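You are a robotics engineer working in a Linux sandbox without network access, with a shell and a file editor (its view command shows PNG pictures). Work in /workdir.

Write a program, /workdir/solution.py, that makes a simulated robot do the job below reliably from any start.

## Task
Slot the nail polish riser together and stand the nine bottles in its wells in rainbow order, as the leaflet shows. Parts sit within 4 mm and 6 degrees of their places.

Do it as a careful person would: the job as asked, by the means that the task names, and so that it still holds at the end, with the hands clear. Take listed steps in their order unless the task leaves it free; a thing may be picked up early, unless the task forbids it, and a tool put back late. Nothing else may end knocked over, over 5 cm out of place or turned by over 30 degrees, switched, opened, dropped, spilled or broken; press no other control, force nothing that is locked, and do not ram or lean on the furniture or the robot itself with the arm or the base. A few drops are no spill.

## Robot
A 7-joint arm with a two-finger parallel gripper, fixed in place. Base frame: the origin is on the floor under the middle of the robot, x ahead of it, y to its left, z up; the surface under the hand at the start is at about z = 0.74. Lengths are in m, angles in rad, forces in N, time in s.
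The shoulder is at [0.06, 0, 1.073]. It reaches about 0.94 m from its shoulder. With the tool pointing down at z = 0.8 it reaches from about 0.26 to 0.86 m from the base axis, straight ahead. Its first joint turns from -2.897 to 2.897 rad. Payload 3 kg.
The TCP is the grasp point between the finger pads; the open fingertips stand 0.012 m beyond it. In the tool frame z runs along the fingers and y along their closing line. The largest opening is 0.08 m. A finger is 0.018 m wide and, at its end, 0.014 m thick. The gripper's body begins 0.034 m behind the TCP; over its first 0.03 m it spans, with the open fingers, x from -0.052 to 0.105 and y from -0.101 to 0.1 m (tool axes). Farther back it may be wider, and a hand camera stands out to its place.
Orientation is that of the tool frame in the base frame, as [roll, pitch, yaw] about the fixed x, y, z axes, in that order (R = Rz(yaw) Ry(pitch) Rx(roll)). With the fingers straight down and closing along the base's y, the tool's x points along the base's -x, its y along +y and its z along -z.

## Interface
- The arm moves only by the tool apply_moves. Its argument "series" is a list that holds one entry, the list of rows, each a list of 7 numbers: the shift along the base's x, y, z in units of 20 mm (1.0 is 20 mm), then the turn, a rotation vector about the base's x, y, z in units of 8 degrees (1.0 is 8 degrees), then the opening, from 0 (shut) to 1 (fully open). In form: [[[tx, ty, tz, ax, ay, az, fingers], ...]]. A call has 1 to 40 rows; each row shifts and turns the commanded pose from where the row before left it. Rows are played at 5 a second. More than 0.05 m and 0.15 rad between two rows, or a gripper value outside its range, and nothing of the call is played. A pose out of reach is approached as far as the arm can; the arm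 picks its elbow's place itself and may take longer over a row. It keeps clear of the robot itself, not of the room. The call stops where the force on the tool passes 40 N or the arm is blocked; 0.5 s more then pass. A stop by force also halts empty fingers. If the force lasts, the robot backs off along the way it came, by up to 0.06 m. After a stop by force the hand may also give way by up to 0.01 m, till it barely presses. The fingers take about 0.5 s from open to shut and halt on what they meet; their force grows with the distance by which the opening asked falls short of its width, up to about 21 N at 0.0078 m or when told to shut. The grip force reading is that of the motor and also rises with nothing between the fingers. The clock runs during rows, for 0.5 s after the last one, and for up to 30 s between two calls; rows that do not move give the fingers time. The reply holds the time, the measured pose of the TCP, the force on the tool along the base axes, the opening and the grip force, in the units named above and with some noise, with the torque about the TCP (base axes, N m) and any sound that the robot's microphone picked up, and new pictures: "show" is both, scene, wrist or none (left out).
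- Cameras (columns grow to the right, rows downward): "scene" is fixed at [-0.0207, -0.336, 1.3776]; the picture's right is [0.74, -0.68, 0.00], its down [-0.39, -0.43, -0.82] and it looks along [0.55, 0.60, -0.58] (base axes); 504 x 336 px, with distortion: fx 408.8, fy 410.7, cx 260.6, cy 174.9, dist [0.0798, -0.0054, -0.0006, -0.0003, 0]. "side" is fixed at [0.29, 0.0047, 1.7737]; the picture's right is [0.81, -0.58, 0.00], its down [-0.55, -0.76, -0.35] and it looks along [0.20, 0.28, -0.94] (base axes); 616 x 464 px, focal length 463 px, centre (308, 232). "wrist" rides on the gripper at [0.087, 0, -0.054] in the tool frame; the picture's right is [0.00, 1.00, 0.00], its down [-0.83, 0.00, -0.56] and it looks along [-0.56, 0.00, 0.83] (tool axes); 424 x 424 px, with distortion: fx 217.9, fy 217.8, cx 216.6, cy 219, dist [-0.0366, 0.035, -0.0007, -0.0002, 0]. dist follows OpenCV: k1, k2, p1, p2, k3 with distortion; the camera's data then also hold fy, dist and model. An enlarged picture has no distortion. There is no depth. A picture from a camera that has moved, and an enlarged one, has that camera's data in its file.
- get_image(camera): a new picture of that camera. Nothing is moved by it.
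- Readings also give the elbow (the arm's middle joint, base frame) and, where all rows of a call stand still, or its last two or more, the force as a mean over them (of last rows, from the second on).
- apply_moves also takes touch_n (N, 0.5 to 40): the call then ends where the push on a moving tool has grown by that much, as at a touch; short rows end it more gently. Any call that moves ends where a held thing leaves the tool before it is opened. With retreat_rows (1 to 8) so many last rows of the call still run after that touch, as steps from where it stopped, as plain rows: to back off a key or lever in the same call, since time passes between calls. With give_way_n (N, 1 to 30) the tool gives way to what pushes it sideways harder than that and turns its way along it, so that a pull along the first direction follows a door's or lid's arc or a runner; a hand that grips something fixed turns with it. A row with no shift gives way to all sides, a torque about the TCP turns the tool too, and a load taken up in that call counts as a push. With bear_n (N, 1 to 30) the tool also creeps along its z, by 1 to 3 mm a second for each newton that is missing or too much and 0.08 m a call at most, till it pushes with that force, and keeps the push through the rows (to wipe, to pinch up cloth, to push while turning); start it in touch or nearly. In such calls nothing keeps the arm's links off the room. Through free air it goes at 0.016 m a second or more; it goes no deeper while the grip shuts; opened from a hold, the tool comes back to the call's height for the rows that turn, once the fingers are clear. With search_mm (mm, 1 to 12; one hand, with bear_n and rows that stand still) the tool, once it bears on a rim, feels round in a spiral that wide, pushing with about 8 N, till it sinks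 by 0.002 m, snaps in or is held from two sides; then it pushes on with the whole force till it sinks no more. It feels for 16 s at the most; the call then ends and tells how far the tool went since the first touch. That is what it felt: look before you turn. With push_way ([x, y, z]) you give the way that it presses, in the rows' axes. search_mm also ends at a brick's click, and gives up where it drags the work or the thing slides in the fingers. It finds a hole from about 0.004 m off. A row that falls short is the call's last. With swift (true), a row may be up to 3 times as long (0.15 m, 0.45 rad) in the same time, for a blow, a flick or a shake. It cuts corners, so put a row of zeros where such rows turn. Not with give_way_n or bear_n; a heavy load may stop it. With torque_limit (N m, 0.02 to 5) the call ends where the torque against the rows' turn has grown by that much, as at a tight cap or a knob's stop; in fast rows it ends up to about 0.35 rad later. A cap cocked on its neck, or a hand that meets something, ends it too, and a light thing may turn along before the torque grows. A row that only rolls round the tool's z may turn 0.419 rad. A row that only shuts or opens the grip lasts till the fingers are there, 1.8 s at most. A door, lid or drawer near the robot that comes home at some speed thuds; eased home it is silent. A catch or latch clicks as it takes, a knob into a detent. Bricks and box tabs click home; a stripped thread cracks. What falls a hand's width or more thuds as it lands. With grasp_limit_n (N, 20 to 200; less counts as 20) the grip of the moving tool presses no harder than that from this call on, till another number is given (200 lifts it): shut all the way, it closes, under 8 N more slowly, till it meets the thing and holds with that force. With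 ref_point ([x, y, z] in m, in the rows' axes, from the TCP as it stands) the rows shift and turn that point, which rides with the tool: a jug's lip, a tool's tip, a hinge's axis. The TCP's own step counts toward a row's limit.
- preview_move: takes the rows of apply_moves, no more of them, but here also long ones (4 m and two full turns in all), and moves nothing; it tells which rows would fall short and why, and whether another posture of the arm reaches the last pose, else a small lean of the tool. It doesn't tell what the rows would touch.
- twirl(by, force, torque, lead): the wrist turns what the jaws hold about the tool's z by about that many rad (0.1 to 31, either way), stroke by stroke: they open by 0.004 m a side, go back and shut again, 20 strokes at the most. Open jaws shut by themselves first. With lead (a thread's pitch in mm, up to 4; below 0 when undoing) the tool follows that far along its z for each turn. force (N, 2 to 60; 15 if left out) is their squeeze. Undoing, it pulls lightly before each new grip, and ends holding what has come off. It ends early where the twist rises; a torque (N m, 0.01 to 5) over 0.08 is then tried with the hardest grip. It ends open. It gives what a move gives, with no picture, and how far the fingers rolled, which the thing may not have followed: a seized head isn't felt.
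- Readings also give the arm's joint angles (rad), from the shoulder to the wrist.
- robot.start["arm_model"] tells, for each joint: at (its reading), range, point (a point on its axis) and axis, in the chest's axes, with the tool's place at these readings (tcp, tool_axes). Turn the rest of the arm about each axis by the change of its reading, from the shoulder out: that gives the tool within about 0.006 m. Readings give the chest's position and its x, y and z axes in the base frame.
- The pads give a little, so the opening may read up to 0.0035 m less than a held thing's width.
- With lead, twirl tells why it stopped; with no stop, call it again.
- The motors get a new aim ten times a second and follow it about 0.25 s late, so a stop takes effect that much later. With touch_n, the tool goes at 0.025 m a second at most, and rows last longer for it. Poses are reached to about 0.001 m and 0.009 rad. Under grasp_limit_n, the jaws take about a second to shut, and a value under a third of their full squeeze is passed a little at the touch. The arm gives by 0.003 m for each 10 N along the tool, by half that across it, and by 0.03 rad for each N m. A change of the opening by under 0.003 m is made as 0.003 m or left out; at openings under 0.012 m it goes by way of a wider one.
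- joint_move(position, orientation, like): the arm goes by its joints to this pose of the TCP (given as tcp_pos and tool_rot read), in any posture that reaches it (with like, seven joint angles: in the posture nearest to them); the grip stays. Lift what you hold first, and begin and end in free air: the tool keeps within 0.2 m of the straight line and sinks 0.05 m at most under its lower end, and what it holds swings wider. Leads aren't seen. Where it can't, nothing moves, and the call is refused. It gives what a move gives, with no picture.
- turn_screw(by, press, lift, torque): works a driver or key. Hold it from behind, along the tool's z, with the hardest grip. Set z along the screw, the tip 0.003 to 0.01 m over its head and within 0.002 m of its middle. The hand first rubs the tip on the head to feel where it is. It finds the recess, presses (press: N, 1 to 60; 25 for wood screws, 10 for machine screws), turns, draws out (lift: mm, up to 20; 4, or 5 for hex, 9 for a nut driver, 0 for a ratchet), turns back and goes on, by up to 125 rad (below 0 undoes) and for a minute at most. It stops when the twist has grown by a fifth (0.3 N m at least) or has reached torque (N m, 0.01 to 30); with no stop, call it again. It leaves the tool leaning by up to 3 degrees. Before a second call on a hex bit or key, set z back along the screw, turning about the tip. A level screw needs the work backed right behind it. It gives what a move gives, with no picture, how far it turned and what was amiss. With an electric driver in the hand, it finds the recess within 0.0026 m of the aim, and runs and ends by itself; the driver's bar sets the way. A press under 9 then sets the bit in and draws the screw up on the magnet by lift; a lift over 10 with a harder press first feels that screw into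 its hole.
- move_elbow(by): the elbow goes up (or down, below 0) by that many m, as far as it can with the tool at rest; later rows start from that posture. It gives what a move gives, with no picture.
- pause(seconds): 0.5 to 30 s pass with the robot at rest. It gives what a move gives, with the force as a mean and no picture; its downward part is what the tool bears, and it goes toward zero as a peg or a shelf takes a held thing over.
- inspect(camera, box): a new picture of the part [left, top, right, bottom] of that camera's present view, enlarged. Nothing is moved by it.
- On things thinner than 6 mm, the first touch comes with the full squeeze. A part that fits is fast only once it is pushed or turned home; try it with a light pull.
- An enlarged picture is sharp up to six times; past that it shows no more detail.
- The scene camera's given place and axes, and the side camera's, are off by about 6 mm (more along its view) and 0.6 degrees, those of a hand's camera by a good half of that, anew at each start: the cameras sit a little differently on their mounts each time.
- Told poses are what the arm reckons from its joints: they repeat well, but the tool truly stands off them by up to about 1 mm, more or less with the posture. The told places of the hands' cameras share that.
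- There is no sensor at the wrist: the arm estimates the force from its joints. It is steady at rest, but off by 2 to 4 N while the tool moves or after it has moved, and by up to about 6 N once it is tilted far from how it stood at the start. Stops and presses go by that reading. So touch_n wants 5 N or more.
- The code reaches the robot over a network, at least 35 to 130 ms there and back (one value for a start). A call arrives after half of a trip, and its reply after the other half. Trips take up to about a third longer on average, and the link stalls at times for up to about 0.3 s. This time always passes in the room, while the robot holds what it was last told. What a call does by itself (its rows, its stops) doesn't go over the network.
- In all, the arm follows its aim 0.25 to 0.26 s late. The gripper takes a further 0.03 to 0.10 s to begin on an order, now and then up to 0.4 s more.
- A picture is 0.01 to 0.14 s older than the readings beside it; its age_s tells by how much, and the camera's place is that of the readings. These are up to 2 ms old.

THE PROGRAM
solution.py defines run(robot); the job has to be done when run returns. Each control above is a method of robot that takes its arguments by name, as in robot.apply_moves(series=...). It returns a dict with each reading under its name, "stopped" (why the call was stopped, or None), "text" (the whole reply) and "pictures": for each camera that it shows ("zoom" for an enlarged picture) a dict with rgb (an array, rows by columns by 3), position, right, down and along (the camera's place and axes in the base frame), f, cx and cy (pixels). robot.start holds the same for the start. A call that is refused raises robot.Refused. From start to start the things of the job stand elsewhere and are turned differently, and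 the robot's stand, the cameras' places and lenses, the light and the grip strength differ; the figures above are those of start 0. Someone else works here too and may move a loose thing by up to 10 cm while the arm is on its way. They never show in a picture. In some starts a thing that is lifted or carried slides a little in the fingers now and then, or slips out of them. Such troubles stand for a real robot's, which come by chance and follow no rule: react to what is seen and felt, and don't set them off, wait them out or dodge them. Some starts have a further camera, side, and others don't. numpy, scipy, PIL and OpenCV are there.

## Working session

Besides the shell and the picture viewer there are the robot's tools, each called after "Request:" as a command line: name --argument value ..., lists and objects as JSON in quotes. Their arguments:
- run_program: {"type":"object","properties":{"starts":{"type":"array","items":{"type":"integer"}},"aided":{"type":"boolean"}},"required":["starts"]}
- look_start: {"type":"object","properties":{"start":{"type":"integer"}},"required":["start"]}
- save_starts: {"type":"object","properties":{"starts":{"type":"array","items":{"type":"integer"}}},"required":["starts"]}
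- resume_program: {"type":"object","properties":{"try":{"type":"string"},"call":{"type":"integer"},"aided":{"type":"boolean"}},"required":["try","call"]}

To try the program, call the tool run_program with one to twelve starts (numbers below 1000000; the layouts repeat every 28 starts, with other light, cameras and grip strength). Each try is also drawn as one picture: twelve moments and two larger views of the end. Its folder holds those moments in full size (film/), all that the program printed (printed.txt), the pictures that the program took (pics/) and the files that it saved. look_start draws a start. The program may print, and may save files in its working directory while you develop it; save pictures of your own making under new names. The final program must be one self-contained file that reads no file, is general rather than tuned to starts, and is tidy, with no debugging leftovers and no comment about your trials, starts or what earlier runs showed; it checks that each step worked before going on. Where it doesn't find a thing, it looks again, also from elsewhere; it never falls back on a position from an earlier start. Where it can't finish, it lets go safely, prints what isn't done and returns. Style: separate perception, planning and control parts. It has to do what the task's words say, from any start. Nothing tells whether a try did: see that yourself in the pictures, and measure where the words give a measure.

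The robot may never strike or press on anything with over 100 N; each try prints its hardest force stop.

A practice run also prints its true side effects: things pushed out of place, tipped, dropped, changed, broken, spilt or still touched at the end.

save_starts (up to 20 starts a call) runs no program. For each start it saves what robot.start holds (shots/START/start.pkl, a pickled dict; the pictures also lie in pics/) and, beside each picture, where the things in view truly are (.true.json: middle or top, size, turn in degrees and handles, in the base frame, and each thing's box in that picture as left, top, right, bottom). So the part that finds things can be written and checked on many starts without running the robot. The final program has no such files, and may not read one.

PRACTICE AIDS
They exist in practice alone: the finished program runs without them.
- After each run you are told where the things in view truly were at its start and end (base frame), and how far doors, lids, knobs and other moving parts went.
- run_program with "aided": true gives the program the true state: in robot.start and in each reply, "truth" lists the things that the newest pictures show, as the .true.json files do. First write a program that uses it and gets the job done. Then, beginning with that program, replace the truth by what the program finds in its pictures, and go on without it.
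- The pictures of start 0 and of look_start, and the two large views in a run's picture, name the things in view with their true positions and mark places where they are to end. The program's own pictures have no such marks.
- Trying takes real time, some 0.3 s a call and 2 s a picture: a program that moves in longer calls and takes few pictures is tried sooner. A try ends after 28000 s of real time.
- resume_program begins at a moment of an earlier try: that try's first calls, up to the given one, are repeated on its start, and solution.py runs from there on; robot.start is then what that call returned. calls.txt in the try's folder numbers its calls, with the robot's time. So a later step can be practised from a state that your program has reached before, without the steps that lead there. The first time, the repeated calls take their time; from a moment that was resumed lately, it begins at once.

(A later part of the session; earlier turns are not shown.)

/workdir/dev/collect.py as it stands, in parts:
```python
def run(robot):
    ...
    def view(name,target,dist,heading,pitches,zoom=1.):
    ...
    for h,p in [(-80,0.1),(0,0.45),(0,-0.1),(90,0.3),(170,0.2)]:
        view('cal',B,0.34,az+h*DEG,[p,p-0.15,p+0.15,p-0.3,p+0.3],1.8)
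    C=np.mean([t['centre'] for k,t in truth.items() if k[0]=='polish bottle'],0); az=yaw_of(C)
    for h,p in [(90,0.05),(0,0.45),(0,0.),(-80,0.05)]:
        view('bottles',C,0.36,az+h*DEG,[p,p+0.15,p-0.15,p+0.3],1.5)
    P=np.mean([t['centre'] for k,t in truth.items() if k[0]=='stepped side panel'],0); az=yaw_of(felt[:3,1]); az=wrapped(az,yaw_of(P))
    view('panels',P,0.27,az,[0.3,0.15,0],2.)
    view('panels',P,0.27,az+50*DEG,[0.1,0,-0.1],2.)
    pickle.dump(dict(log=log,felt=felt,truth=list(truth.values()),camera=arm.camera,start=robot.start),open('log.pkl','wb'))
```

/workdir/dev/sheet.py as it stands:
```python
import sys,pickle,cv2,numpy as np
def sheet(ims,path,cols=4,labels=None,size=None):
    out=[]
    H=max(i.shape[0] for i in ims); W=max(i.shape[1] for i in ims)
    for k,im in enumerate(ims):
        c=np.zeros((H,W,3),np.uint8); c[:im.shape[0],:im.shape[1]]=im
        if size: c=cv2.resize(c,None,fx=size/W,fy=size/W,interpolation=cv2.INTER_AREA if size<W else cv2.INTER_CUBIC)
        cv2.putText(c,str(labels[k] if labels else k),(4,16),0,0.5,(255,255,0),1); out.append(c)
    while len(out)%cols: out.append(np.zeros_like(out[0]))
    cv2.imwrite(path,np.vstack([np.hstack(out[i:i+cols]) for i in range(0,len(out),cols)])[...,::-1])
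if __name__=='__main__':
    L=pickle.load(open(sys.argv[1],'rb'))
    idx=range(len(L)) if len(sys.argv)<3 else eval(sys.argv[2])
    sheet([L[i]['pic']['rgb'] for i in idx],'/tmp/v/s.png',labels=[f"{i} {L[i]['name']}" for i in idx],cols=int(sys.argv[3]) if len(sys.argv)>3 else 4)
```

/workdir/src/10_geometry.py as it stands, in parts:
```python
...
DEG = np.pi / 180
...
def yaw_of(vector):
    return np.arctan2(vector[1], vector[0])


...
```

```bash
cd /workdir && mkdir -p /tmp/v && cat > /tmp/s1.py <<'E'
import sys,pickle
sys.path.insert(0,'dev')
from sheet import sheet
for s in (0,14,17,18):
    D=pickle.load(open(f'runs/008_start{s}/log.pkl','rb')); L=D['log']
    sheet([l['pic']['rgb'] for l in L],f'/tmp/v/s{s}.png',cols=4,labels=[f"{i} {l['name']}" for i,l in enumerate(L)])
    print(s,len(L),L[0]['pic']['rgb'].shape,L[0]['pic']['f'])
print(D['truth'][:30])
E
python /tmp/s1.py; cat shots/0/pics/000_scene.true.json | head -60; ls shots/0 shots/0/pics
```

```text
0 14 (424, 424, 3) 217.3
14 14 (424, 424, 3) 217.3
17 14 (424, 424, 3) 217.3
18 14 (424, 424, 3) 217.3
[{'name': 'riser base', 'centre': [0.585, -0.108, 0.756], 'size': [0.25, 0.174, 0.016], 'yaw': 98.0, 'tilt': 0, 'foot_top_z': [0.748, 0.764]}, {'name': 'stepped side panel', 'centre': [0.351, -0.451, 0.803], 'size': [0.008, 0.15, 0.1], 'yaw': -135.0, 'tilt': 0, 'foot_top_z': [0.753, 0.853]}, {'name': 'stepped side panel', 'centre': [0.317, -0.485, 0.803], 'size': [0.008, 0.15, 0.1], 'yaw': -135.0, 'tilt': 0, 'foot_top_z': [0.753, 0.853]}, {'name': 'riser shelf', 'centre': [0.76, 0.137, 0.754], 'size': [0.24, 0.046, 0.016], 'yaw': 1.0, 'tilt': 3, 'foot_top_z': [0.74, 0.767]}, {'name': 'riser shelf', 'centre': [0.873, 0.013, 0.756], 'size': [0.24, 0.046, 0.016], 'yaw': -142.0, 'tilt': 0, 'foot_top_z': [0.748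, 0.764]}, {'name': 'riser shelf', 'centre': [0.933, -0.045, 0.756], 'size': [0.24, 0.046, 0.016], 'yaw': -138.0, 'tilt': 0, 'foot_top_z': [0.748, 0.764]}, {'name': 'polish bottle', 'centre': [0.371, -0.2, 0.779], 'size': [0.03, 0.03, 0.078], 'yaw': 124.0, 'tilt': 0, 'foot_top_z': [0.74, 0.818]}, {'name': 'polish bottle', 'centre': [0.441, -0.449, 0.787], 'size': [0.03, 0.03, 0.078], 'yaw': -135.0, 'tilt': 0, 'foot_top_z': [0.748, 0.826]}, {'name': 'polish bottle', 'centre': [0.4, -0.408, 0.787], 'size': [0.03, 0.03, 0.078], 'yaw': 152.0, 'tilt': 0, 'foot_top_z': [0.748, 0.826]}, {'name': 'polish bottle', 'centre': [0.403, -0.241, 0.779], 'size': [0.03, 0.03, 0.078], 'yaw': -138.0, 'tilt': 0, 'foot_top_z': [0.74, 0.818]}, {'name': 'polish bottle', 'centre': [0.506, -0.337, 0.787], 'size': [0.03, 0.03, 0.078], 'yaw': -149.0, 'tilt': 0, 'foot_top_z': [0.748, 0.826]}, {'name': 'polish bottle', 'centre': [0.308, -0.244, 0.779], 'size': [0.03, 0.03, 0.078], 'yaw': 66.0, 'tilt': 0, 'foot_top_z': [0.74, 0.818]}, {'name': 'polish bottle', 'centre': [0.472, -0.305, 0.787], 'size': [0.03, 0.03, 0.078], 'yaw': 48.0, 'tilt': 0, 'foot_top_z': [0.748, 0.826]}, {'name': 'polish bottle', 'centre': [0.393, -0.332, 0.787], 'size': [0.03, 0.03, 0.078], 'yaw': -89.0, 'tilt': 0, 'foot_top_z': [0.748, 0.826]}, {'name': 'polish bottle', 'centre': [0.458, -0.371, 0.787], 'size': [0.03, 0.03, 0.078], 'yaw': 58.0, 'tilt': 0, 'foot_top_z': [0.748, 0.826]}, {'name': 'panel holder', 'centre': [0.341, -0.475, 0.756], 'size': [0.08, 0.1, 0.016], 'yaw': -135.0, 'tilt': 0, 'foot_top_z': [0.748, 0.764]}, {'name': 'beige felt board', 'centre': [0.672, -0.262, 0.744], 'size': [0.9, 0.35, 0.008], 'yaw': -135.0, 'tilt': 0, 'foot_top_z': [0.74, 0.748]}]
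{"time_s": 0.0, "things": [{"name": "riser base", "centre": [0.606, 0.251, 0.756], "size": [0.25, 0.174, 0.016], "yaw": 173.0, "tilt": 0, "foot_top_z": [0.748, 0.764], "box": [224, 148, 342, 219]}, {"name": "stepped side panel", "centre": [0.567, -0.121, 0.803], "size": [0.008, 0.15, 0.1], "yaw": -90.0, "tilt": 0, "foot_top_z": [0.753, 0.853], "box": [380, 218, 436, 293]}, {"name": "stepped side panel", "centre": [0.567, -0.169, 0.803], "size": [0.008, 0.15, 0.1], "yaw": -90.0, "tilt": 0, "foot_top_z": [0.753, 0.853], "box": [404, 231, 461, 310]}, {"name": "riser shelf", "centre": [0.444, 0.522, 0.754], "size": [0.24, 0.046, 0.016], "yaw": -46.0, "tilt": 3, "foot_top_z": [0.74, 0.767], "box": [125, 154, 216, 169]}, {"name": "riser shelf", "centre": [0.588, 0.52, 0.756], "size": [0.24, 0.046, 0.016], "yaw": -90.0, "tilt": 0, "foot_top_z": [0.748, 0.764], "box": [184, 123, 247, 164]}, {"name": "riser shelf", "centre": [0.693, 0.495, 0.756], "size": [0.24, 0.046, 0.016], "yaw": -83.0, "tilt": 0, "foot_top_z": [0.748, 0.764], "box": [213, 117, 282, 153]}, {"name": "polish bottle", "centre": [0.582, 0.012, 0.787], "size": [0.03, 0.03, 0.078], "yaw": -7.0, "tilt": 0, "foot_top_z": [0.748, 0.826], "box": [346, 204, 362, 238]}, {"name": "polish bottle", "centre": [0.618, -0.065, 0.787], "size": [0.03, 0.03, 0.078], "yaw": 116.0, "tilt": 0, "foot_top_z": [0.748, 0.826], "box": [385, 214, 405, 249]}, {"name": "polish bottle", "centre": [0.518, 0.016, 0.787], "size": [0.03, 0.03, 0.078], "yaw": -48.0, "tilt": 0, "foot_top_z": [0.748, 0.826], "box": [326, 217, 342, 252]}, {"name": "polish bottle", "centre": [0.643, 0.064, 0.787], "size": [0.03, 0.03, 0.078], "yaw": 34.0, "tilt": 0, "foot_top_z": [0.748, 0.826], "box": [344, 182, 359, 214]}, {"name": "polish bottle", "centre": [0.363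, 0.127, 0.779], "size": [0.03, 0.03, 0.078], "yaw": 13.0, "tilt": 0, "foot_top_z": [0.74, 0.818], "box": [236, 228, 251, 263]}, {"name": "polish bottle", "centre": [0.405, -0.026, 0.779], "size": [0.03, 0.03, 0.078], "yaw": 70.0, "tilt": 0, "foot_top_z": [0.74, 0.818], "box": [304, 260, 322, 297]}, {"name": "polish bottle", "centre": [0.521, -0.073, 0.787], "size": [0.03, 0.03, 0.078], "yaw": 105.0, "tilt": 0, "foot_top_z": [0.748, 0.826], "box": [362, 239, 380, 276]}, {"name": "polish bottle", "centre": [0.392, 0.037, 0.779], "size": [0.03, 0.03, 0.078], "yaw": 112.0, "tilt": 0, "foot_top_z": [0.74, 0.818], "box": [276, 244, 293, 281]}, {"name": "polish bottle", "centre": [0.629, 0.006, 0.787], "size": [0.03, 0.03, 0.078], "yaw": -90.0, "tilt": 0, "foot_top_z": [0.748, 0.826], "box": [361, 196, 377, 230]}, {"name": "beige felt board", "centre": [0.66, 0.24, 0.744], "size": [0.9, 0.35, 0.008], "yaw": -90.0, "tilt": 0, "foot_top_z": [0.74, 0.748], "box": [153, 101, 510, 332]}]}shots/0:
pics
start.pkl

shots/0/pics:
000_scene.json
000_scene.png
000_scene.true.json
000_side.json
000_side.png
000_side.true.json
000_wrist.json
000_wrist.png
000_wrist.true.json
```

View /tmp/v/s17.png

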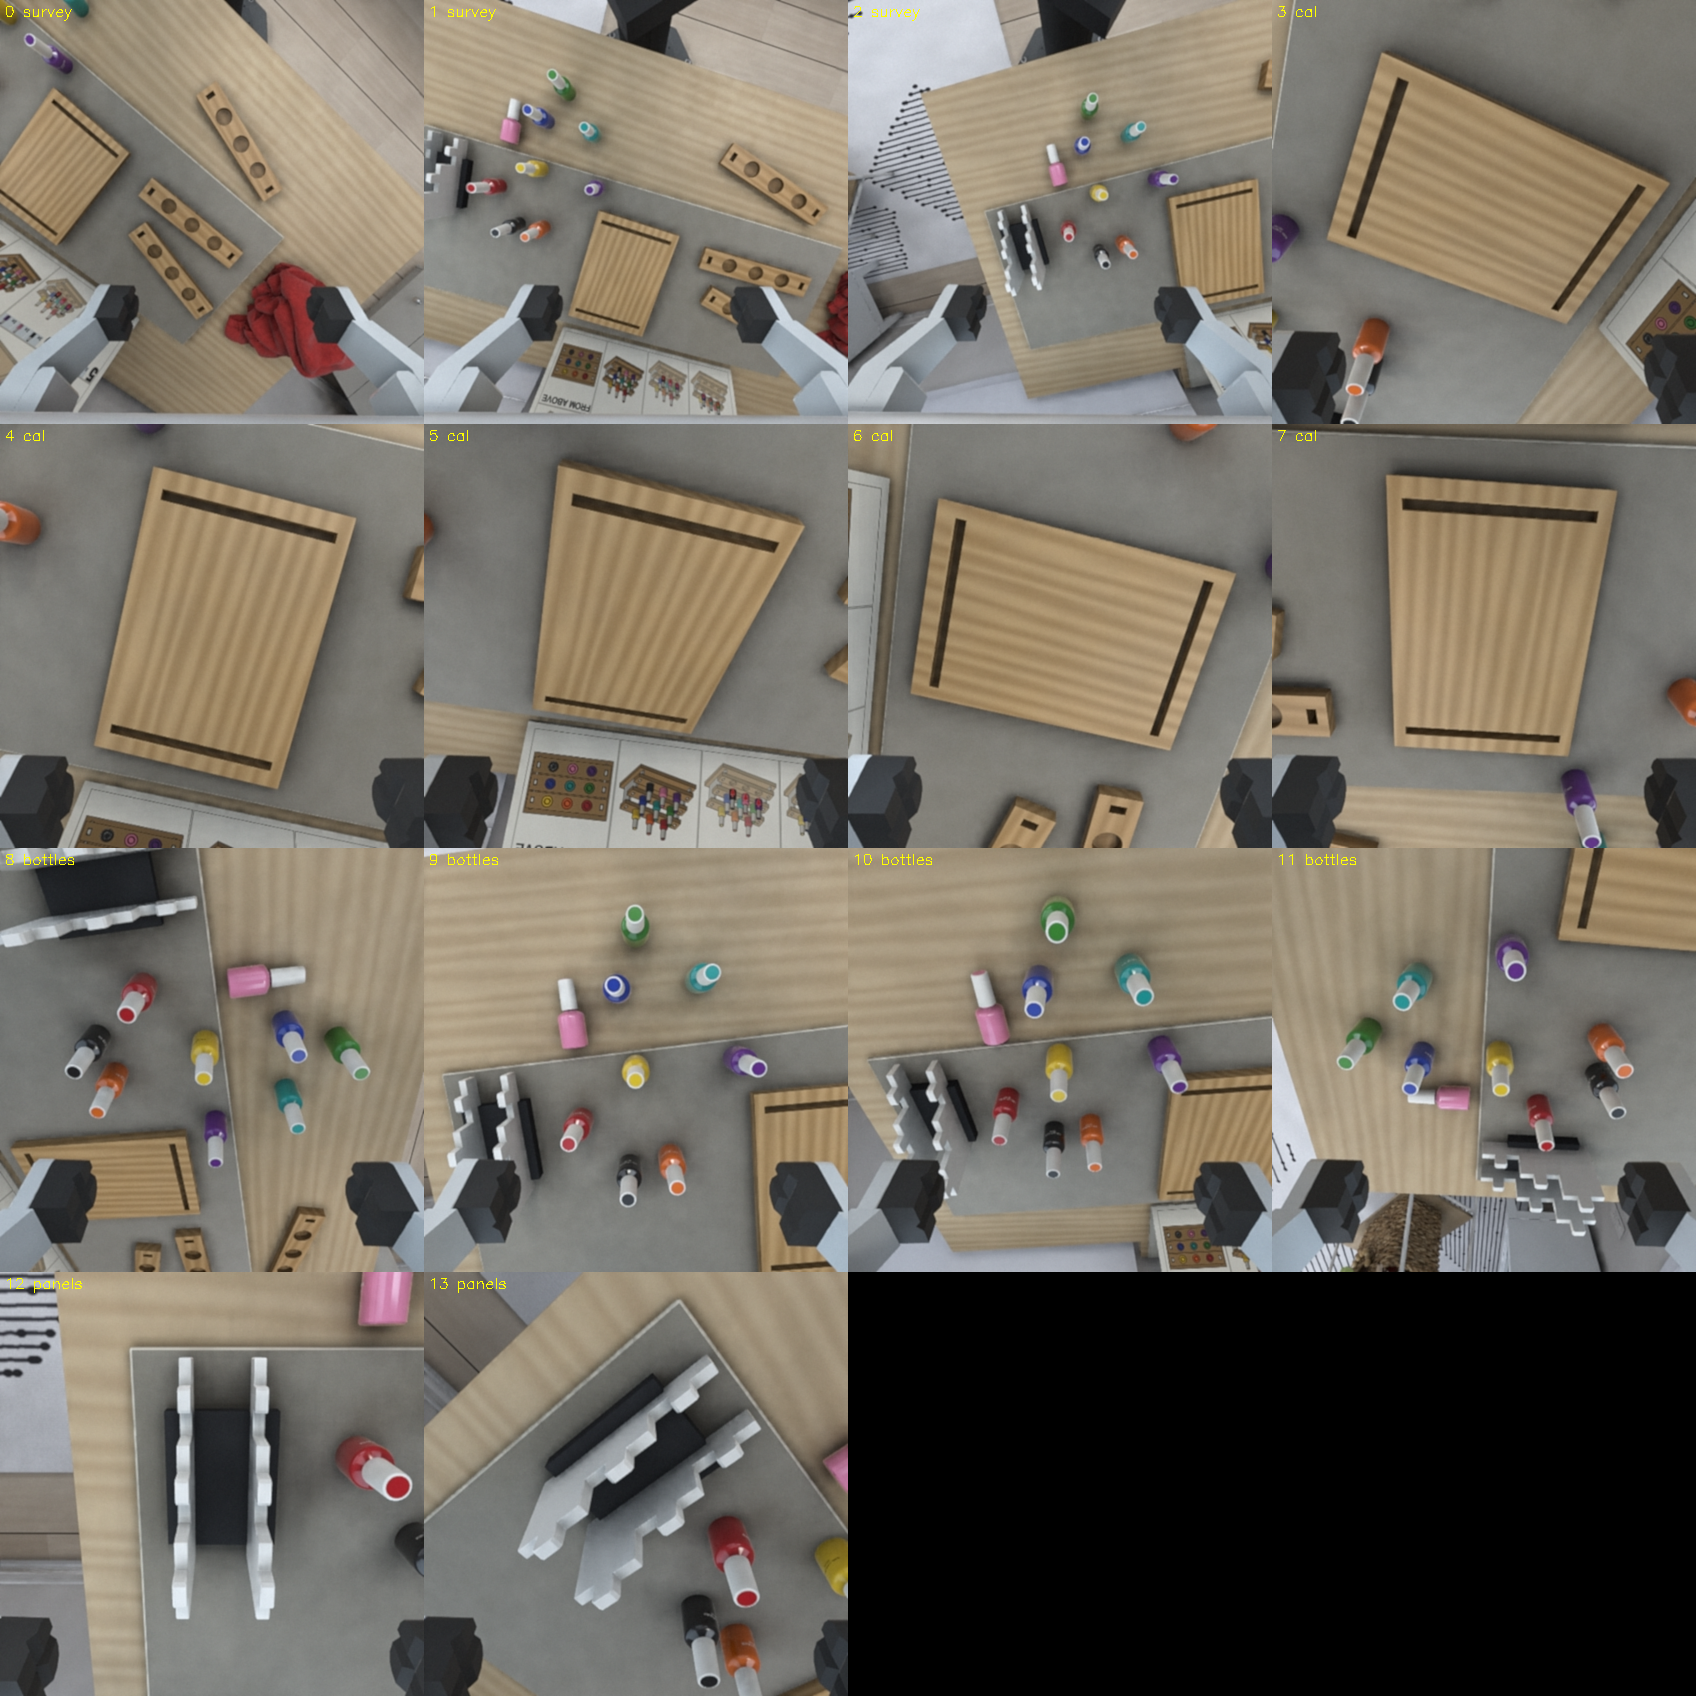

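```bash
cd /workdir && python - <<'E'
s=open('dev/collect.py').read()
s=s.replace("    pickle.dump(","""    S=np.mean([t['centre'] for k,t in truth.items() if k[0]=='riser shelf'],0); az=yaw_of(S)
    view('shelves',S,0.36,az,[0.1,0,-0.1,-0.2,-0.3],1.2)
    view('shelves',S,0.36,az+90*DEG,[0.3,0.15,0,-0.1],1.2)
    pickle.dump(""")
open('dev/collect.py','w').write(s)
E
cat src/10_geometry.py src/20_views.py src/40_reach.py src/60_control.py dev/collect.py > solution.py
```

```text
(no output)
```

Request:
run_program --starts '[7,21,24,70,27,22,4,13]' --aided true

```text
start 7: the program ran to its end; ended at 54 s after 33 calls; force stops 0; side effects: none; picture: runs/010_start7/film.png
truly, at the start (base frame, m): riser base middle [0.592, 0.26, 0.756], turned 18.0 degrees; stepped side panel middle [0.567, -0.121, 0.803], turned -90.0 degrees; stepped side panel middle [0.567, -0.169, 0.803], turned -90.0 degrees; riser shelf middle [0.511, 0.52, 0.756], turned -90.0 degrees; riser shelf middle [0.604, 0.521, 0.756], turned 90.0 degrees; riser shelf middle [0.68, 0.561, 0.756], turned 85.0 degrees; polish bottle middle [0.567, 0.006, 0.787], turned -90.0 degrees; polish bottle middle [0.629, -0.056, 0.787], turned -90.0 degrees; polish bottle middle [0.556, -0.059, 0.787], turned -19.0 degrees; polish bottle middle [0.415, 0.103, 0.779], turned -91.0 degrees; polish bottle middle [0.594, 0.062, 0.787], turned -25.0 degrees; polish bottle middle [0.505, 0.006, 0.787], turned -90.0 degrees; polish bottle middle [0.418, 0.038, 0.779], turned -30.0 degrees; polish bottle middle [0.535, 0.075, 0.787], turned -109.0 degrees; polish bottle middle [0.629, 0.006, 0.787], turned -90.0 degrees; beige felt board middle [0.66, 0.24, 0.744], turned -90.0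 degrees
truly, at the end (base frame, m): riser base middle [0.592, 0.26, 0.756], turned 18.0 degrees; stepped side panel middle [0.567, -0.121, 0.803], turned -90.0 degrees; stepped side panel middle [0.567, -0.169, 0.803], turned -90.0 degrees; riser shelf middle [0.511, 0.52, 0.756], turned -90.0 degrees; riser shelf middle [0.604, 0.521, 0.756], turned 90.0 degrees; riser shelf middle [0.68, 0.561, 0.756], turned 85.0 degrees; polish bottle middle [0.567, 0.006, 0.787], turned -90.0 degrees; polish bottle middle [0.629, -0.056, 0.787], turned -90.0 degrees; polish bottle middle [0.556, -0.059, 0.787], turned -19.0 degrees; polish bottle middle [0.415, 0.103, 0.779], turned -91.0 degrees; polish bottle middle [0.594, 0.062, 0.787], turned -25.0 degrees; polish bottle middle [0.505, 0.006, 0.787], turned -90.0 degrees; polish bottle middle [0.418, 0.038, 0.779], turned -30.0 degrees; polish bottle middle [0.535, 0.075, 0.787], turned -109.0 degrees; polish bottle middle [0.629, 0.006, 0.787], turned -90.0 degrees; beige felt board middle [0.66, 0.24, 0.744], turned -90.0 degrees

start 21: the program ran to its end; ended at 53 s after 33 calls; force stops 0; side effects: none; picture: runs/010_start21/film.png
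truly, at the start (base frame, m): riser base middle [0.677, 0.271, 0.756], turned -164.0 degrees; stepped side panel middle [0.567, -0.071, 0.803], turned -90.0 degrees; stepped side panel middle [0.567, -0.119, 0.803], turned -90.0 degrees; riser shelf middle [0.418, 0.494, 0.753], turned 147.0 degrees; riser shelf middle [0.588, 0.57, 0.756], turned -90.0 degrees; riser shelf middle [0.693, 0.54, 0.756], turned 81.0 degrees; polish bottle middle [0.634, 0.045, 0.787], turned 62.0 degrees; polish bottle middle [0.552, -0.007, 0.787], turned 12.0 degrees; polish bottle middle [0.495, 0.074, 0.787], turned 110.0 degrees; polish bottle middle [0.573, 0.045, 0.787], turned 45.0 degrees; polish bottle middle [0.588, 0.111, 0.787], turned -124.0 degrees; polish bottle middle [0.382, 0.166, 0.779], turned -117.0 degrees; polish bottle middle [0.387, 0.086, 0.779], turned 140.0 degrees; polish bottle middle [0.505, -0.006, 0.787], turned -90.0 degrees; polish bottle middle [0.438, 0.02, 0.779], turned -120.0 degrees; beige felt board middle [0.66, 0.29, 0.744], turned -90.0 degrees
truly, at the end (base frame, m): riser base middle [0.677, 0.271, 0.756], turned -164.0 degrees; stepped side panel middle [0.567, -0.071, 0.803], turned -90.0 degrees; stepped side panel middle [0.567, -0.119, 0.803], turned -90.0 degrees; riser shelf middle [0.418, 0.494, 0.753], turned 147.0 degrees; riser shelf middle [0.588, 0.57, 0.756], turned -90.0 degrees; riser shelf middle [0.693, 0.54, 0.756], turned 81.0 degrees; polish bottle middle [0.634, 0.045, 0.787], turned 62.0 degrees; polish bottle middle [0.552, -0.007, 0.787], turned 12.0 degrees; polish bottle middle [0.495, 0.074, 0.787], turned 110.0 degrees; polish bottle middle [0.573, 0.045, 0.787], turned 45.0 degrees; polish bottle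 middle [0.588, 0.111, 0.787], turned -124.0 degrees; polish bottle middle [0.382, 0.166, 0.779], turned -117.0 degrees; polish bottle middle [0.387, 0.086, 0.779], turned 140.0 degrees; polish bottle middle [0.505, -0.006, 0.787], turned -90.0 degrees; polish bottle middle [0.438, 0.02, 0.779], turned -120.0 degrees; beige felt board middle [0.66, 0.29, 0.744], turned -90.0 degrees

start 24: the program ran to its end; ended at 57 s after 33 calls; force stops 0; side effects: none; picture: runs/010_start24/film.png
truly, at the start (base frame, m): riser base middle [0.474, 0.151, 0.755], turned 7.0 degrees; stepped side panel middle [0.567, -0.221, 0.803], turned -90.0 degrees; stepped side panel middle [0.567, -0.269, 0.803], turned -90.0 degrees; riser shelf middle [0.438, 0.444, 0.753], turned 119.0 degrees; riser shelf middle [0.588, 0.42, 0.756], turned -90.0 degrees; riser shelf middle [0.665, 0.42, 0.756], turned -90.0 degrees; polish bottle middle [0.528, -0.032, 0.787], turned -161.0 degrees; polish bottle middle [0.629, -0.156, 0.787], turned -90.0 degrees; polish bottle middle [0.396, 0.001, 0.779], turned 141.0 degrees; polish bottle middle [0.567, -0.156, 0.787], turned -90.0 degrees; polish bottle middle [0.615, -0.026, 0.787], turned -139.0 degrees; polish bottle middle [0.462, 0.0, 0.779], turned 31.0 degrees; polish bottle middle [0.429, -0.087, 0.779], turned 163.0 degrees; polish bottle middle [0.505, -0.156, 0.787], turned -90.0 degrees; polish bottle middle [0.629, -0.094, 0.787], turned -90.0 degrees; panel holder middle [0.577, -0.245, 0.756], turned -90.0 degrees
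truly, at the end (base frame, m): riser base middle [0.474, 0.151, 0.755], turned 7.0 degrees; stepped side panel middle [0.567, -0.221, 0.803], turned -90.0 degrees; stepped side panel middle [0.567, -0.269, 0.803], turned -90.0 degrees; riser shelf middle [0.438, 0.444, 0.753], turned 119.0 degrees; riser shelf middle [0.588, 0.42, 0.756], turned -90.0 degrees; riser shelf middle [0.665, 0.42, 0.756], turned -90.0 degrees; polish bottle middle [0.528, -0.032, 0.787], turned -161.0 degrees; polish bottle middle [0.629, -0.156, 0.787], turned -90.0 degrees; polish bottle middle [0.396, 0.001, 0.779], turned 141.0 degrees; polish bottle middle [0.567, -0.156, 0.787], turned -90.0 degrees; polish bottle middle [0.615, -0.026, 0.787], turned -139.0 degrees; polish bottle middle [0.462, 0.0, 0.779], turned 31.0 degrees; polish bottle middle [0.429, -0.087, 0.779], turned 163.0 degrees; polish bottle middle [0.505, -0.156, 0.787], turned -90.0 degrees; polish bottle middle [0.629, -0.094, 0.787], turned -90.0 degrees; beige felt board middle [0.66, 0.14, 0.744], turned -90.0 degrees

start 70: the program ran to its end; ended at 53 s after 33 calls; force stops 0; side effects: none; picture: runs/010_start70/film.png
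truly, at the start (base frame, m): riser base middle [0.586, 0.259, 0.756], turned 169.0 degrees; stepped side panel middle [0.567, -0.071, 0.803], turned -90.0 degrees; stepped side panel middle [0.567, -0.119, 0.803], turned -90.0 degrees; riser shelf middle [0.511, 0.57, 0.756], turned -90.0 degrees; riser shelf middle [0.588, 0.57, 0.756], turned -90.0 degrees; riser shelf middle [0.665, 0.57, 0.756], turned -90.0 degrees; polish bottle middle [0.519, -0.008, 0.787], turned 28.0 degrees; polish bottle middle [0.629, -0.006, 0.787], turned -90.0 degrees; polish bottle middle [0.505, 0.118, 0.787], turned -90.0 degrees; polish bottle middle [0.567, -0.006, 0.787], turned -90.0 degrees; polish bottle middle [0.405, 0.052, 0.781], turned 77.0 degrees; polish bottle middle [0.443, 0.053, 0.778], turned 162.0 degrees; polish bottle middle [0.567, 0.118, 0.787], turned -90.0 degrees; polish bottle middle [0.379, 0.177, 0.779], turned -172.0 degrees; polish bottle middle [0.629, 0.056, 0.787], turned -90.0 degrees; panel holder middle [0.577, -0.095, 0.756], turned -90.0 degrees
truly, at the end (base frame, m): riser base middle [0.586, 0.259, 0.756], turned 169.0 degrees; stepped side panel middle [0.567, -0.071, 0.803], turned -90.0 degrees; stepped side panel middle [0.567, -0.119, 0.803], turned -90.0 degrees; riser shelf middle [0.511, 0.57, 0.756], turned -90.0 degrees; riser shelf middle [0.588, 0.57, 0.756], turned -90.0 degrees; riser shelf middle [0.665, 0.57, 0.756], turned -90.0 degrees; polish bottle middle [0.519, -0.008, 0.787], turned 28.0 degrees; polish bottle middle [0.629, -0.006, 0.787], turned -90.0 degrees; polish bottle middle [0.505, 0.118, 0.787], turned -90.0 degrees; polish bottle middle [0.567, -0.006, 0.787], turned -90.0 degrees; polish bottle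 middle [0.405, 0.052, 0.781], turned 77.0 degrees; polish bottle middle [0.443, 0.053, 0.778], turned 162.0 degrees; polish bottle middle [0.567, 0.118, 0.787], turned -90.0 degrees; polish bottle middle [0.379, 0.177, 0.779], turned -172.0 degrees; polish bottle middle [0.629, 0.056, 0.787], turned -90.0 degrees; beige felt board middle [0.66, 0.29, 0.744], turned -90.0 degrees

start 27: the program ran to its end; ended at 55 s after 33 calls; force stops 0; side effects: none; picture: runs/010_start27/film.png
truly, at the start (base frame, m): riser base middle [0.274, 0.479, 0.756], turned -138.0 degrees; stepped side panel middle [0.582, 0.283, 0.803], turned -45.0 degrees; stepped side panel middle [0.615, 0.248, 0.803], turned -45.0 degrees; riser shelf middle [0.091, 0.699, 0.756], turned -45.0 degrees; riser shelf middle [0.146, 0.754, 0.756], turned -45.0 degrees; riser shelf middle [0.202, 0.83, 0.756], turned -61.0 degrees; polish bottle middle [0.292, 0.284, 0.779], turned -167.0 degrees; polish bottle middle [0.58, 0.372, 0.787], turned -45.0 degrees; polish bottle middle [0.499, 0.454, 0.787], turned 156.0 degrees; polish bottle middle [0.536, 0.329, 0.787], turned -45.0 degrees; polish bottle middle [0.512, 0.281, 0.787], turned 133.0 degrees; polish bottle middle [0.352, 0.334, 0.779], turned 119.0 degrees; polish bottle middle [0.496, 0.355, 0.787], turned 37.0 degrees; polish bottle middle [0.464, 0.403, 0.787], turned 63.0 degrees; polish bottle middle [0.536, 0.416, 0.787], turned -45.0 degrees; beige felt board middle [0.394, 0.605, 0.744], turned -45.0 degrees
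truly, at the end (base frame, m): riser base middle [0.274, 0.479, 0.756], turned -138.0 degrees; stepped side panel middle [0.582, 0.283, 0.803], turned -45.0 degrees; stepped side panel middle [0.615, 0.248, 0.803], turned -45.0 degrees; riser shelf middle [0.091, 0.699, 0.756], turned -45.0 degrees; riser shelf middle [0.146, 0.754, 0.756], turned -45.0 degrees; riser shelf middle [0.202, 0.83, 0.756], turned -61.0 degrees; polish bottle middle [0.292, 0.284, 0.779], turned -167.0 degrees; polish bottle middle [0.58, 0.372, 0.787], turned -45.0 degrees; polish bottle middle [0.499, 0.454, 0.787], turned 156.0 degrees; polish bottle middle [0.536, 0.329, 0.787], turned -45.0 degrees; polish bottle middle [0.512, 0.281, 0.787], turned 133.0 degrees; polish bottle middle [0.352, 0.334, 0.779], turned 119.0 degrees; polish bottle middle [0.496, 0.355, 0.787], turned 37.0 degrees; polish bottle middle [0.464, 0.403, 0.787], turned 63.0 degrees; polish bottle middle [0.536, 0.416, 0.787], turned -45.0 degrees; beige felt board middle [0.394, 0.605, 0.744], turned -45.0 degrees

start 22: the program ran to its end; ended at 55 s after 33 calls; force stops 0; side effects: none; picture: runs/010_start22/film.png
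truly, at the start (base frame, m): riser base middle [0.577, 0.19, 0.756], turned -90.0 degrees; stepped side panel middle [0.567, -0.171, 0.803], turned -90.0 degrees; stepped side panel middle [0.567, -0.219, 0.803], turned -90.0 degrees; riser shelf middle [0.423, 0.388, 0.753], turned -163.0 degrees; riser shelf middle [0.588, 0.47, 0.756], turned -90.0 degrees; riser shelf middle [0.665, 0.47, 0.756], turned -90.0 degrees; polish bottle middle [0.352, 0.037, 0.779], turned 115.0 degrees; polish bottle middle [0.61, -0.03, 0.787], turned -50.0 degrees; polish bottle middle [0.441, 0.08, 0.779], turned -126.0 degrees; polish bottle middle [0.567, -0.106, 0.787], turned -90.0 degrees; polish bottle middle [0.618, 0.026, 0.787], turned 25.0 degrees; polish bottle middle [0.531, -0.043, 0.787], turned 155.0 degrees; polish bottle middle [0.428, 0.01, 0.755], turned -87.0 degrees; polish bottle middle [0.505, -0.106, 0.787], turned -90.0 degrees; polish bottle middle [0.388, -0.088, 0.779], turned 157.0 degrees; panel holder middle [0.577, -0.195, 0.756], turned -90.0 degrees
truly, at the end (base frame, m): riser base middle [0.577, 0.19, 0.756], turned -90.0 degrees; stepped side panel middle [0.567, -0.171, 0.803], turned -90.0 degrees; stepped side panel middle [0.567, -0.219, 0.803], turned -90.0 degrees; riser shelf middle [0.423, 0.388, 0.753], turned -163.0 degrees; riser shelf middle [0.588, 0.47, 0.756], turned -90.0 degrees; riser shelf middle [0.665, 0.47, 0.756], turned -90.0 degrees; polish bottle middle [0.352, 0.037, 0.779], turned 115.0 degrees; polish bottle middle [0.61, -0.03, 0.787], turned -50.0 degrees; polish bottle middle [0.441, 0.08, 0.779], turned -126.0 degrees; polish bottle middle [0.567, -0.106, 0.787], turned -90.0 degrees; polish bottle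 middle [0.618, 0.026, 0.787], turned 25.0 degrees; polish bottle middle [0.531, -0.043, 0.787], turned 155.0 degrees; polish bottle middle [0.428, 0.01, 0.755], turned -87.0 degrees; polish bottle middle [0.505, -0.106, 0.787], turned -90.0 degrees; polish bottle middle [0.388, -0.088, 0.779], turned 157.0 degrees; beige felt board middle [0.66, 0.19, 0.744], turned -90.0 degrees

start 4: the program ran to its end; ended at 55 s after 33 calls; force stops 0; side effects: none; picture: runs/010_start4/film.png
truly, at the start (base frame, m): riser base middle [0.577, 0.29, 0.756], turned -90.0 degrees; stepped side panel middle [0.567, -0.071, 0.803], turned -90.0 degrees; stepped side panel middle [0.567, -0.119, 0.803], turned -90.0 degrees; riser shelf middle [0.388, 0.511, 0.748], turned 72.0 degrees; riser shelf middle [0.585, 0.638, 0.756], turned -88.0 degrees; riser shelf middle [0.715, 0.579, 0.756], turned -117.0 degrees; polish bottle middle [0.372, 0.155, 0.779], turned -145.0 degrees; polish bottle middle [0.633, -0.023, 0.787], turned 22.0 degrees; polish bottle middle [0.42, 0.135, 0.755], turned -89.0 degrees; polish bottle middle [0.567, -0.006, 0.787], turned -90.0 degrees; polish bottle middle [0.465, 0.053, 0.779], turned -103.0 degrees; polish bottle middle [0.567, 0.081, 0.787], turned -95.0 degrees; polish bottle middle [0.373, 0.08, 0.779], turned 135.0 degrees; polish bottle middle [0.505, -0.006, 0.787], turned -90.0 degrees; polish bottle middle [0.624, 0.11, 0.787], turned -115.0 degrees; beige felt board middle [0.66, 0.29, 0.744], turned -90.0 degrees
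truly, at the end (base frame, m): riser base middle [0.577, 0.29, 0.756], turned -90.0 degrees; stepped side panel middle [0.567, -0.071, 0.803], turned -90.0 degrees; stepped side panel middle [0.567, -0.119, 0.803], turned -90.0 degrees; riser shelf middle [0.388, 0.511, 0.748], turned 72.0 degrees; riser shelf middle [0.585, 0.638, 0.756], turned -88.0 degrees; riser shelf middle [0.715, 0.579, 0.756], turned -117.0 degrees; polish bottle middle [0.372, 0.155, 0.779], turned -145.0 degrees; polish bottle middle [0.633, -0.023, 0.787], turned 22.0 degrees; polish bottle middle [0.42, 0.135, 0.755], turned -89.0 degrees; polish bottle middle [0.567, -0.006, 0.787], turned -90.0 degrees; polish bottle middle [0.465, 0.053, 0.779], turned -103.0 degrees; polish bottle middle [0.567, 0.081, 0.787], turned -95.0 degrees; polish bottle middle [0.373, 0.08, 0.779], turned 135.0 degrees; polish bottle middle [0.505, -0.006, 0.787], turned -90.0 degrees; polish bottle middle [0.624, 0.11, 0.787], turned -115.0 degrees; beige felt board middle [0.66, 0.29, 0.744], turned -90.0 degrees

start 13: the program ran to its end; ended at 57 s after 33 calls; force stops 0; side effects: none; picture: runs/010_start13/film.png
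truly, at the start (base frame, m): riser base middle [0.351, 0.64, 0.756], turned 136.0 degrees; stepped side panel middle [0.557, 0.315, 0.803], turned -45.0 degrees; stepped side panel middle [0.591, 0.281, 0.803], turned -45.0 degrees; riser shelf middle [0.209, 0.596, 0.756], turned -42.0 degrees; riser shelf middle [0.019, 0.614, 0.748], turned 123.0 degrees; riser shelf middle [0.173, 0.838, 0.756], turned -45.0 degrees; polish bottle middle [0.34, 0.465, 0.787], turned 87.0 degrees; polish bottle middle [0.328, 0.375, 0.779], turned 117.0 degrees; polish bottle middle [0.38, 0.405, 0.787], turned -45.0 degrees; polish bottle middle [0.46, 0.405, 0.787], turned 44.0 degrees; polish bottle middle [0.412, 0.45, 0.787], turned -96.0 degrees; polish bottle middle [0.548, 0.429, 0.787], turned 143.0 degrees; polish bottle middle [0.416, 0.359, 0.787], turned -131.0 degrees; polish bottle middle [0.519, 0.348, 0.787], turned -1.0 degrees; polish bottle middle [0.34, 0.262, 0.779], turned -10.0 degrees; beige felt board middle [0.368, 0.636, 0.744], turned -45.0 degrees
truly, at the end (base frame, m): riser base middle [0.351, 0.64, 0.756], turned 136.0 degrees; stepped side panel middle [0.557, 0.315, 0.803], turned -45.0 degrees; stepped side panel middle [0.591, 0.281, 0.803], turned -45.0 degrees; riser shelf middle [0.209, 0.596, 0.756], turned -42.0 degrees; riser shelf middle [0.019, 0.614, 0.748], turned 123.0 degrees; riser shelf middle [0.173, 0.838, 0.756], turned -45.0 degrees; polish bottle middle [0.34, 0.465, 0.787], turned 87.0 degrees; polish bottle middle [0.328, 0.375, 0.779], turned 117.0 degrees; polish bottle middle [0.38, 0.405, 0.787], turned -45.0 degrees; polish bottle middle [0.46, 0.405, 0.787], turned 44.0 degrees; polish bottle middle [0.412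, 0.45, 0.787], turned -96.0 degrees; polish bottle middle [0.548, 0.429, 0.787], turned 143.0 degrees; polish bottle middle [0.416, 0.359, 0.787], turned -131.0 degrees; polish bottle middle [0.519, 0.348, 0.787], turned -1.0 degrees; polish bottle middle [0.34, 0.262, 0.779], turned -10.0 degrees; beige felt board middle [0.368, 0.636, 0.744], turned -45.0 degrees
```

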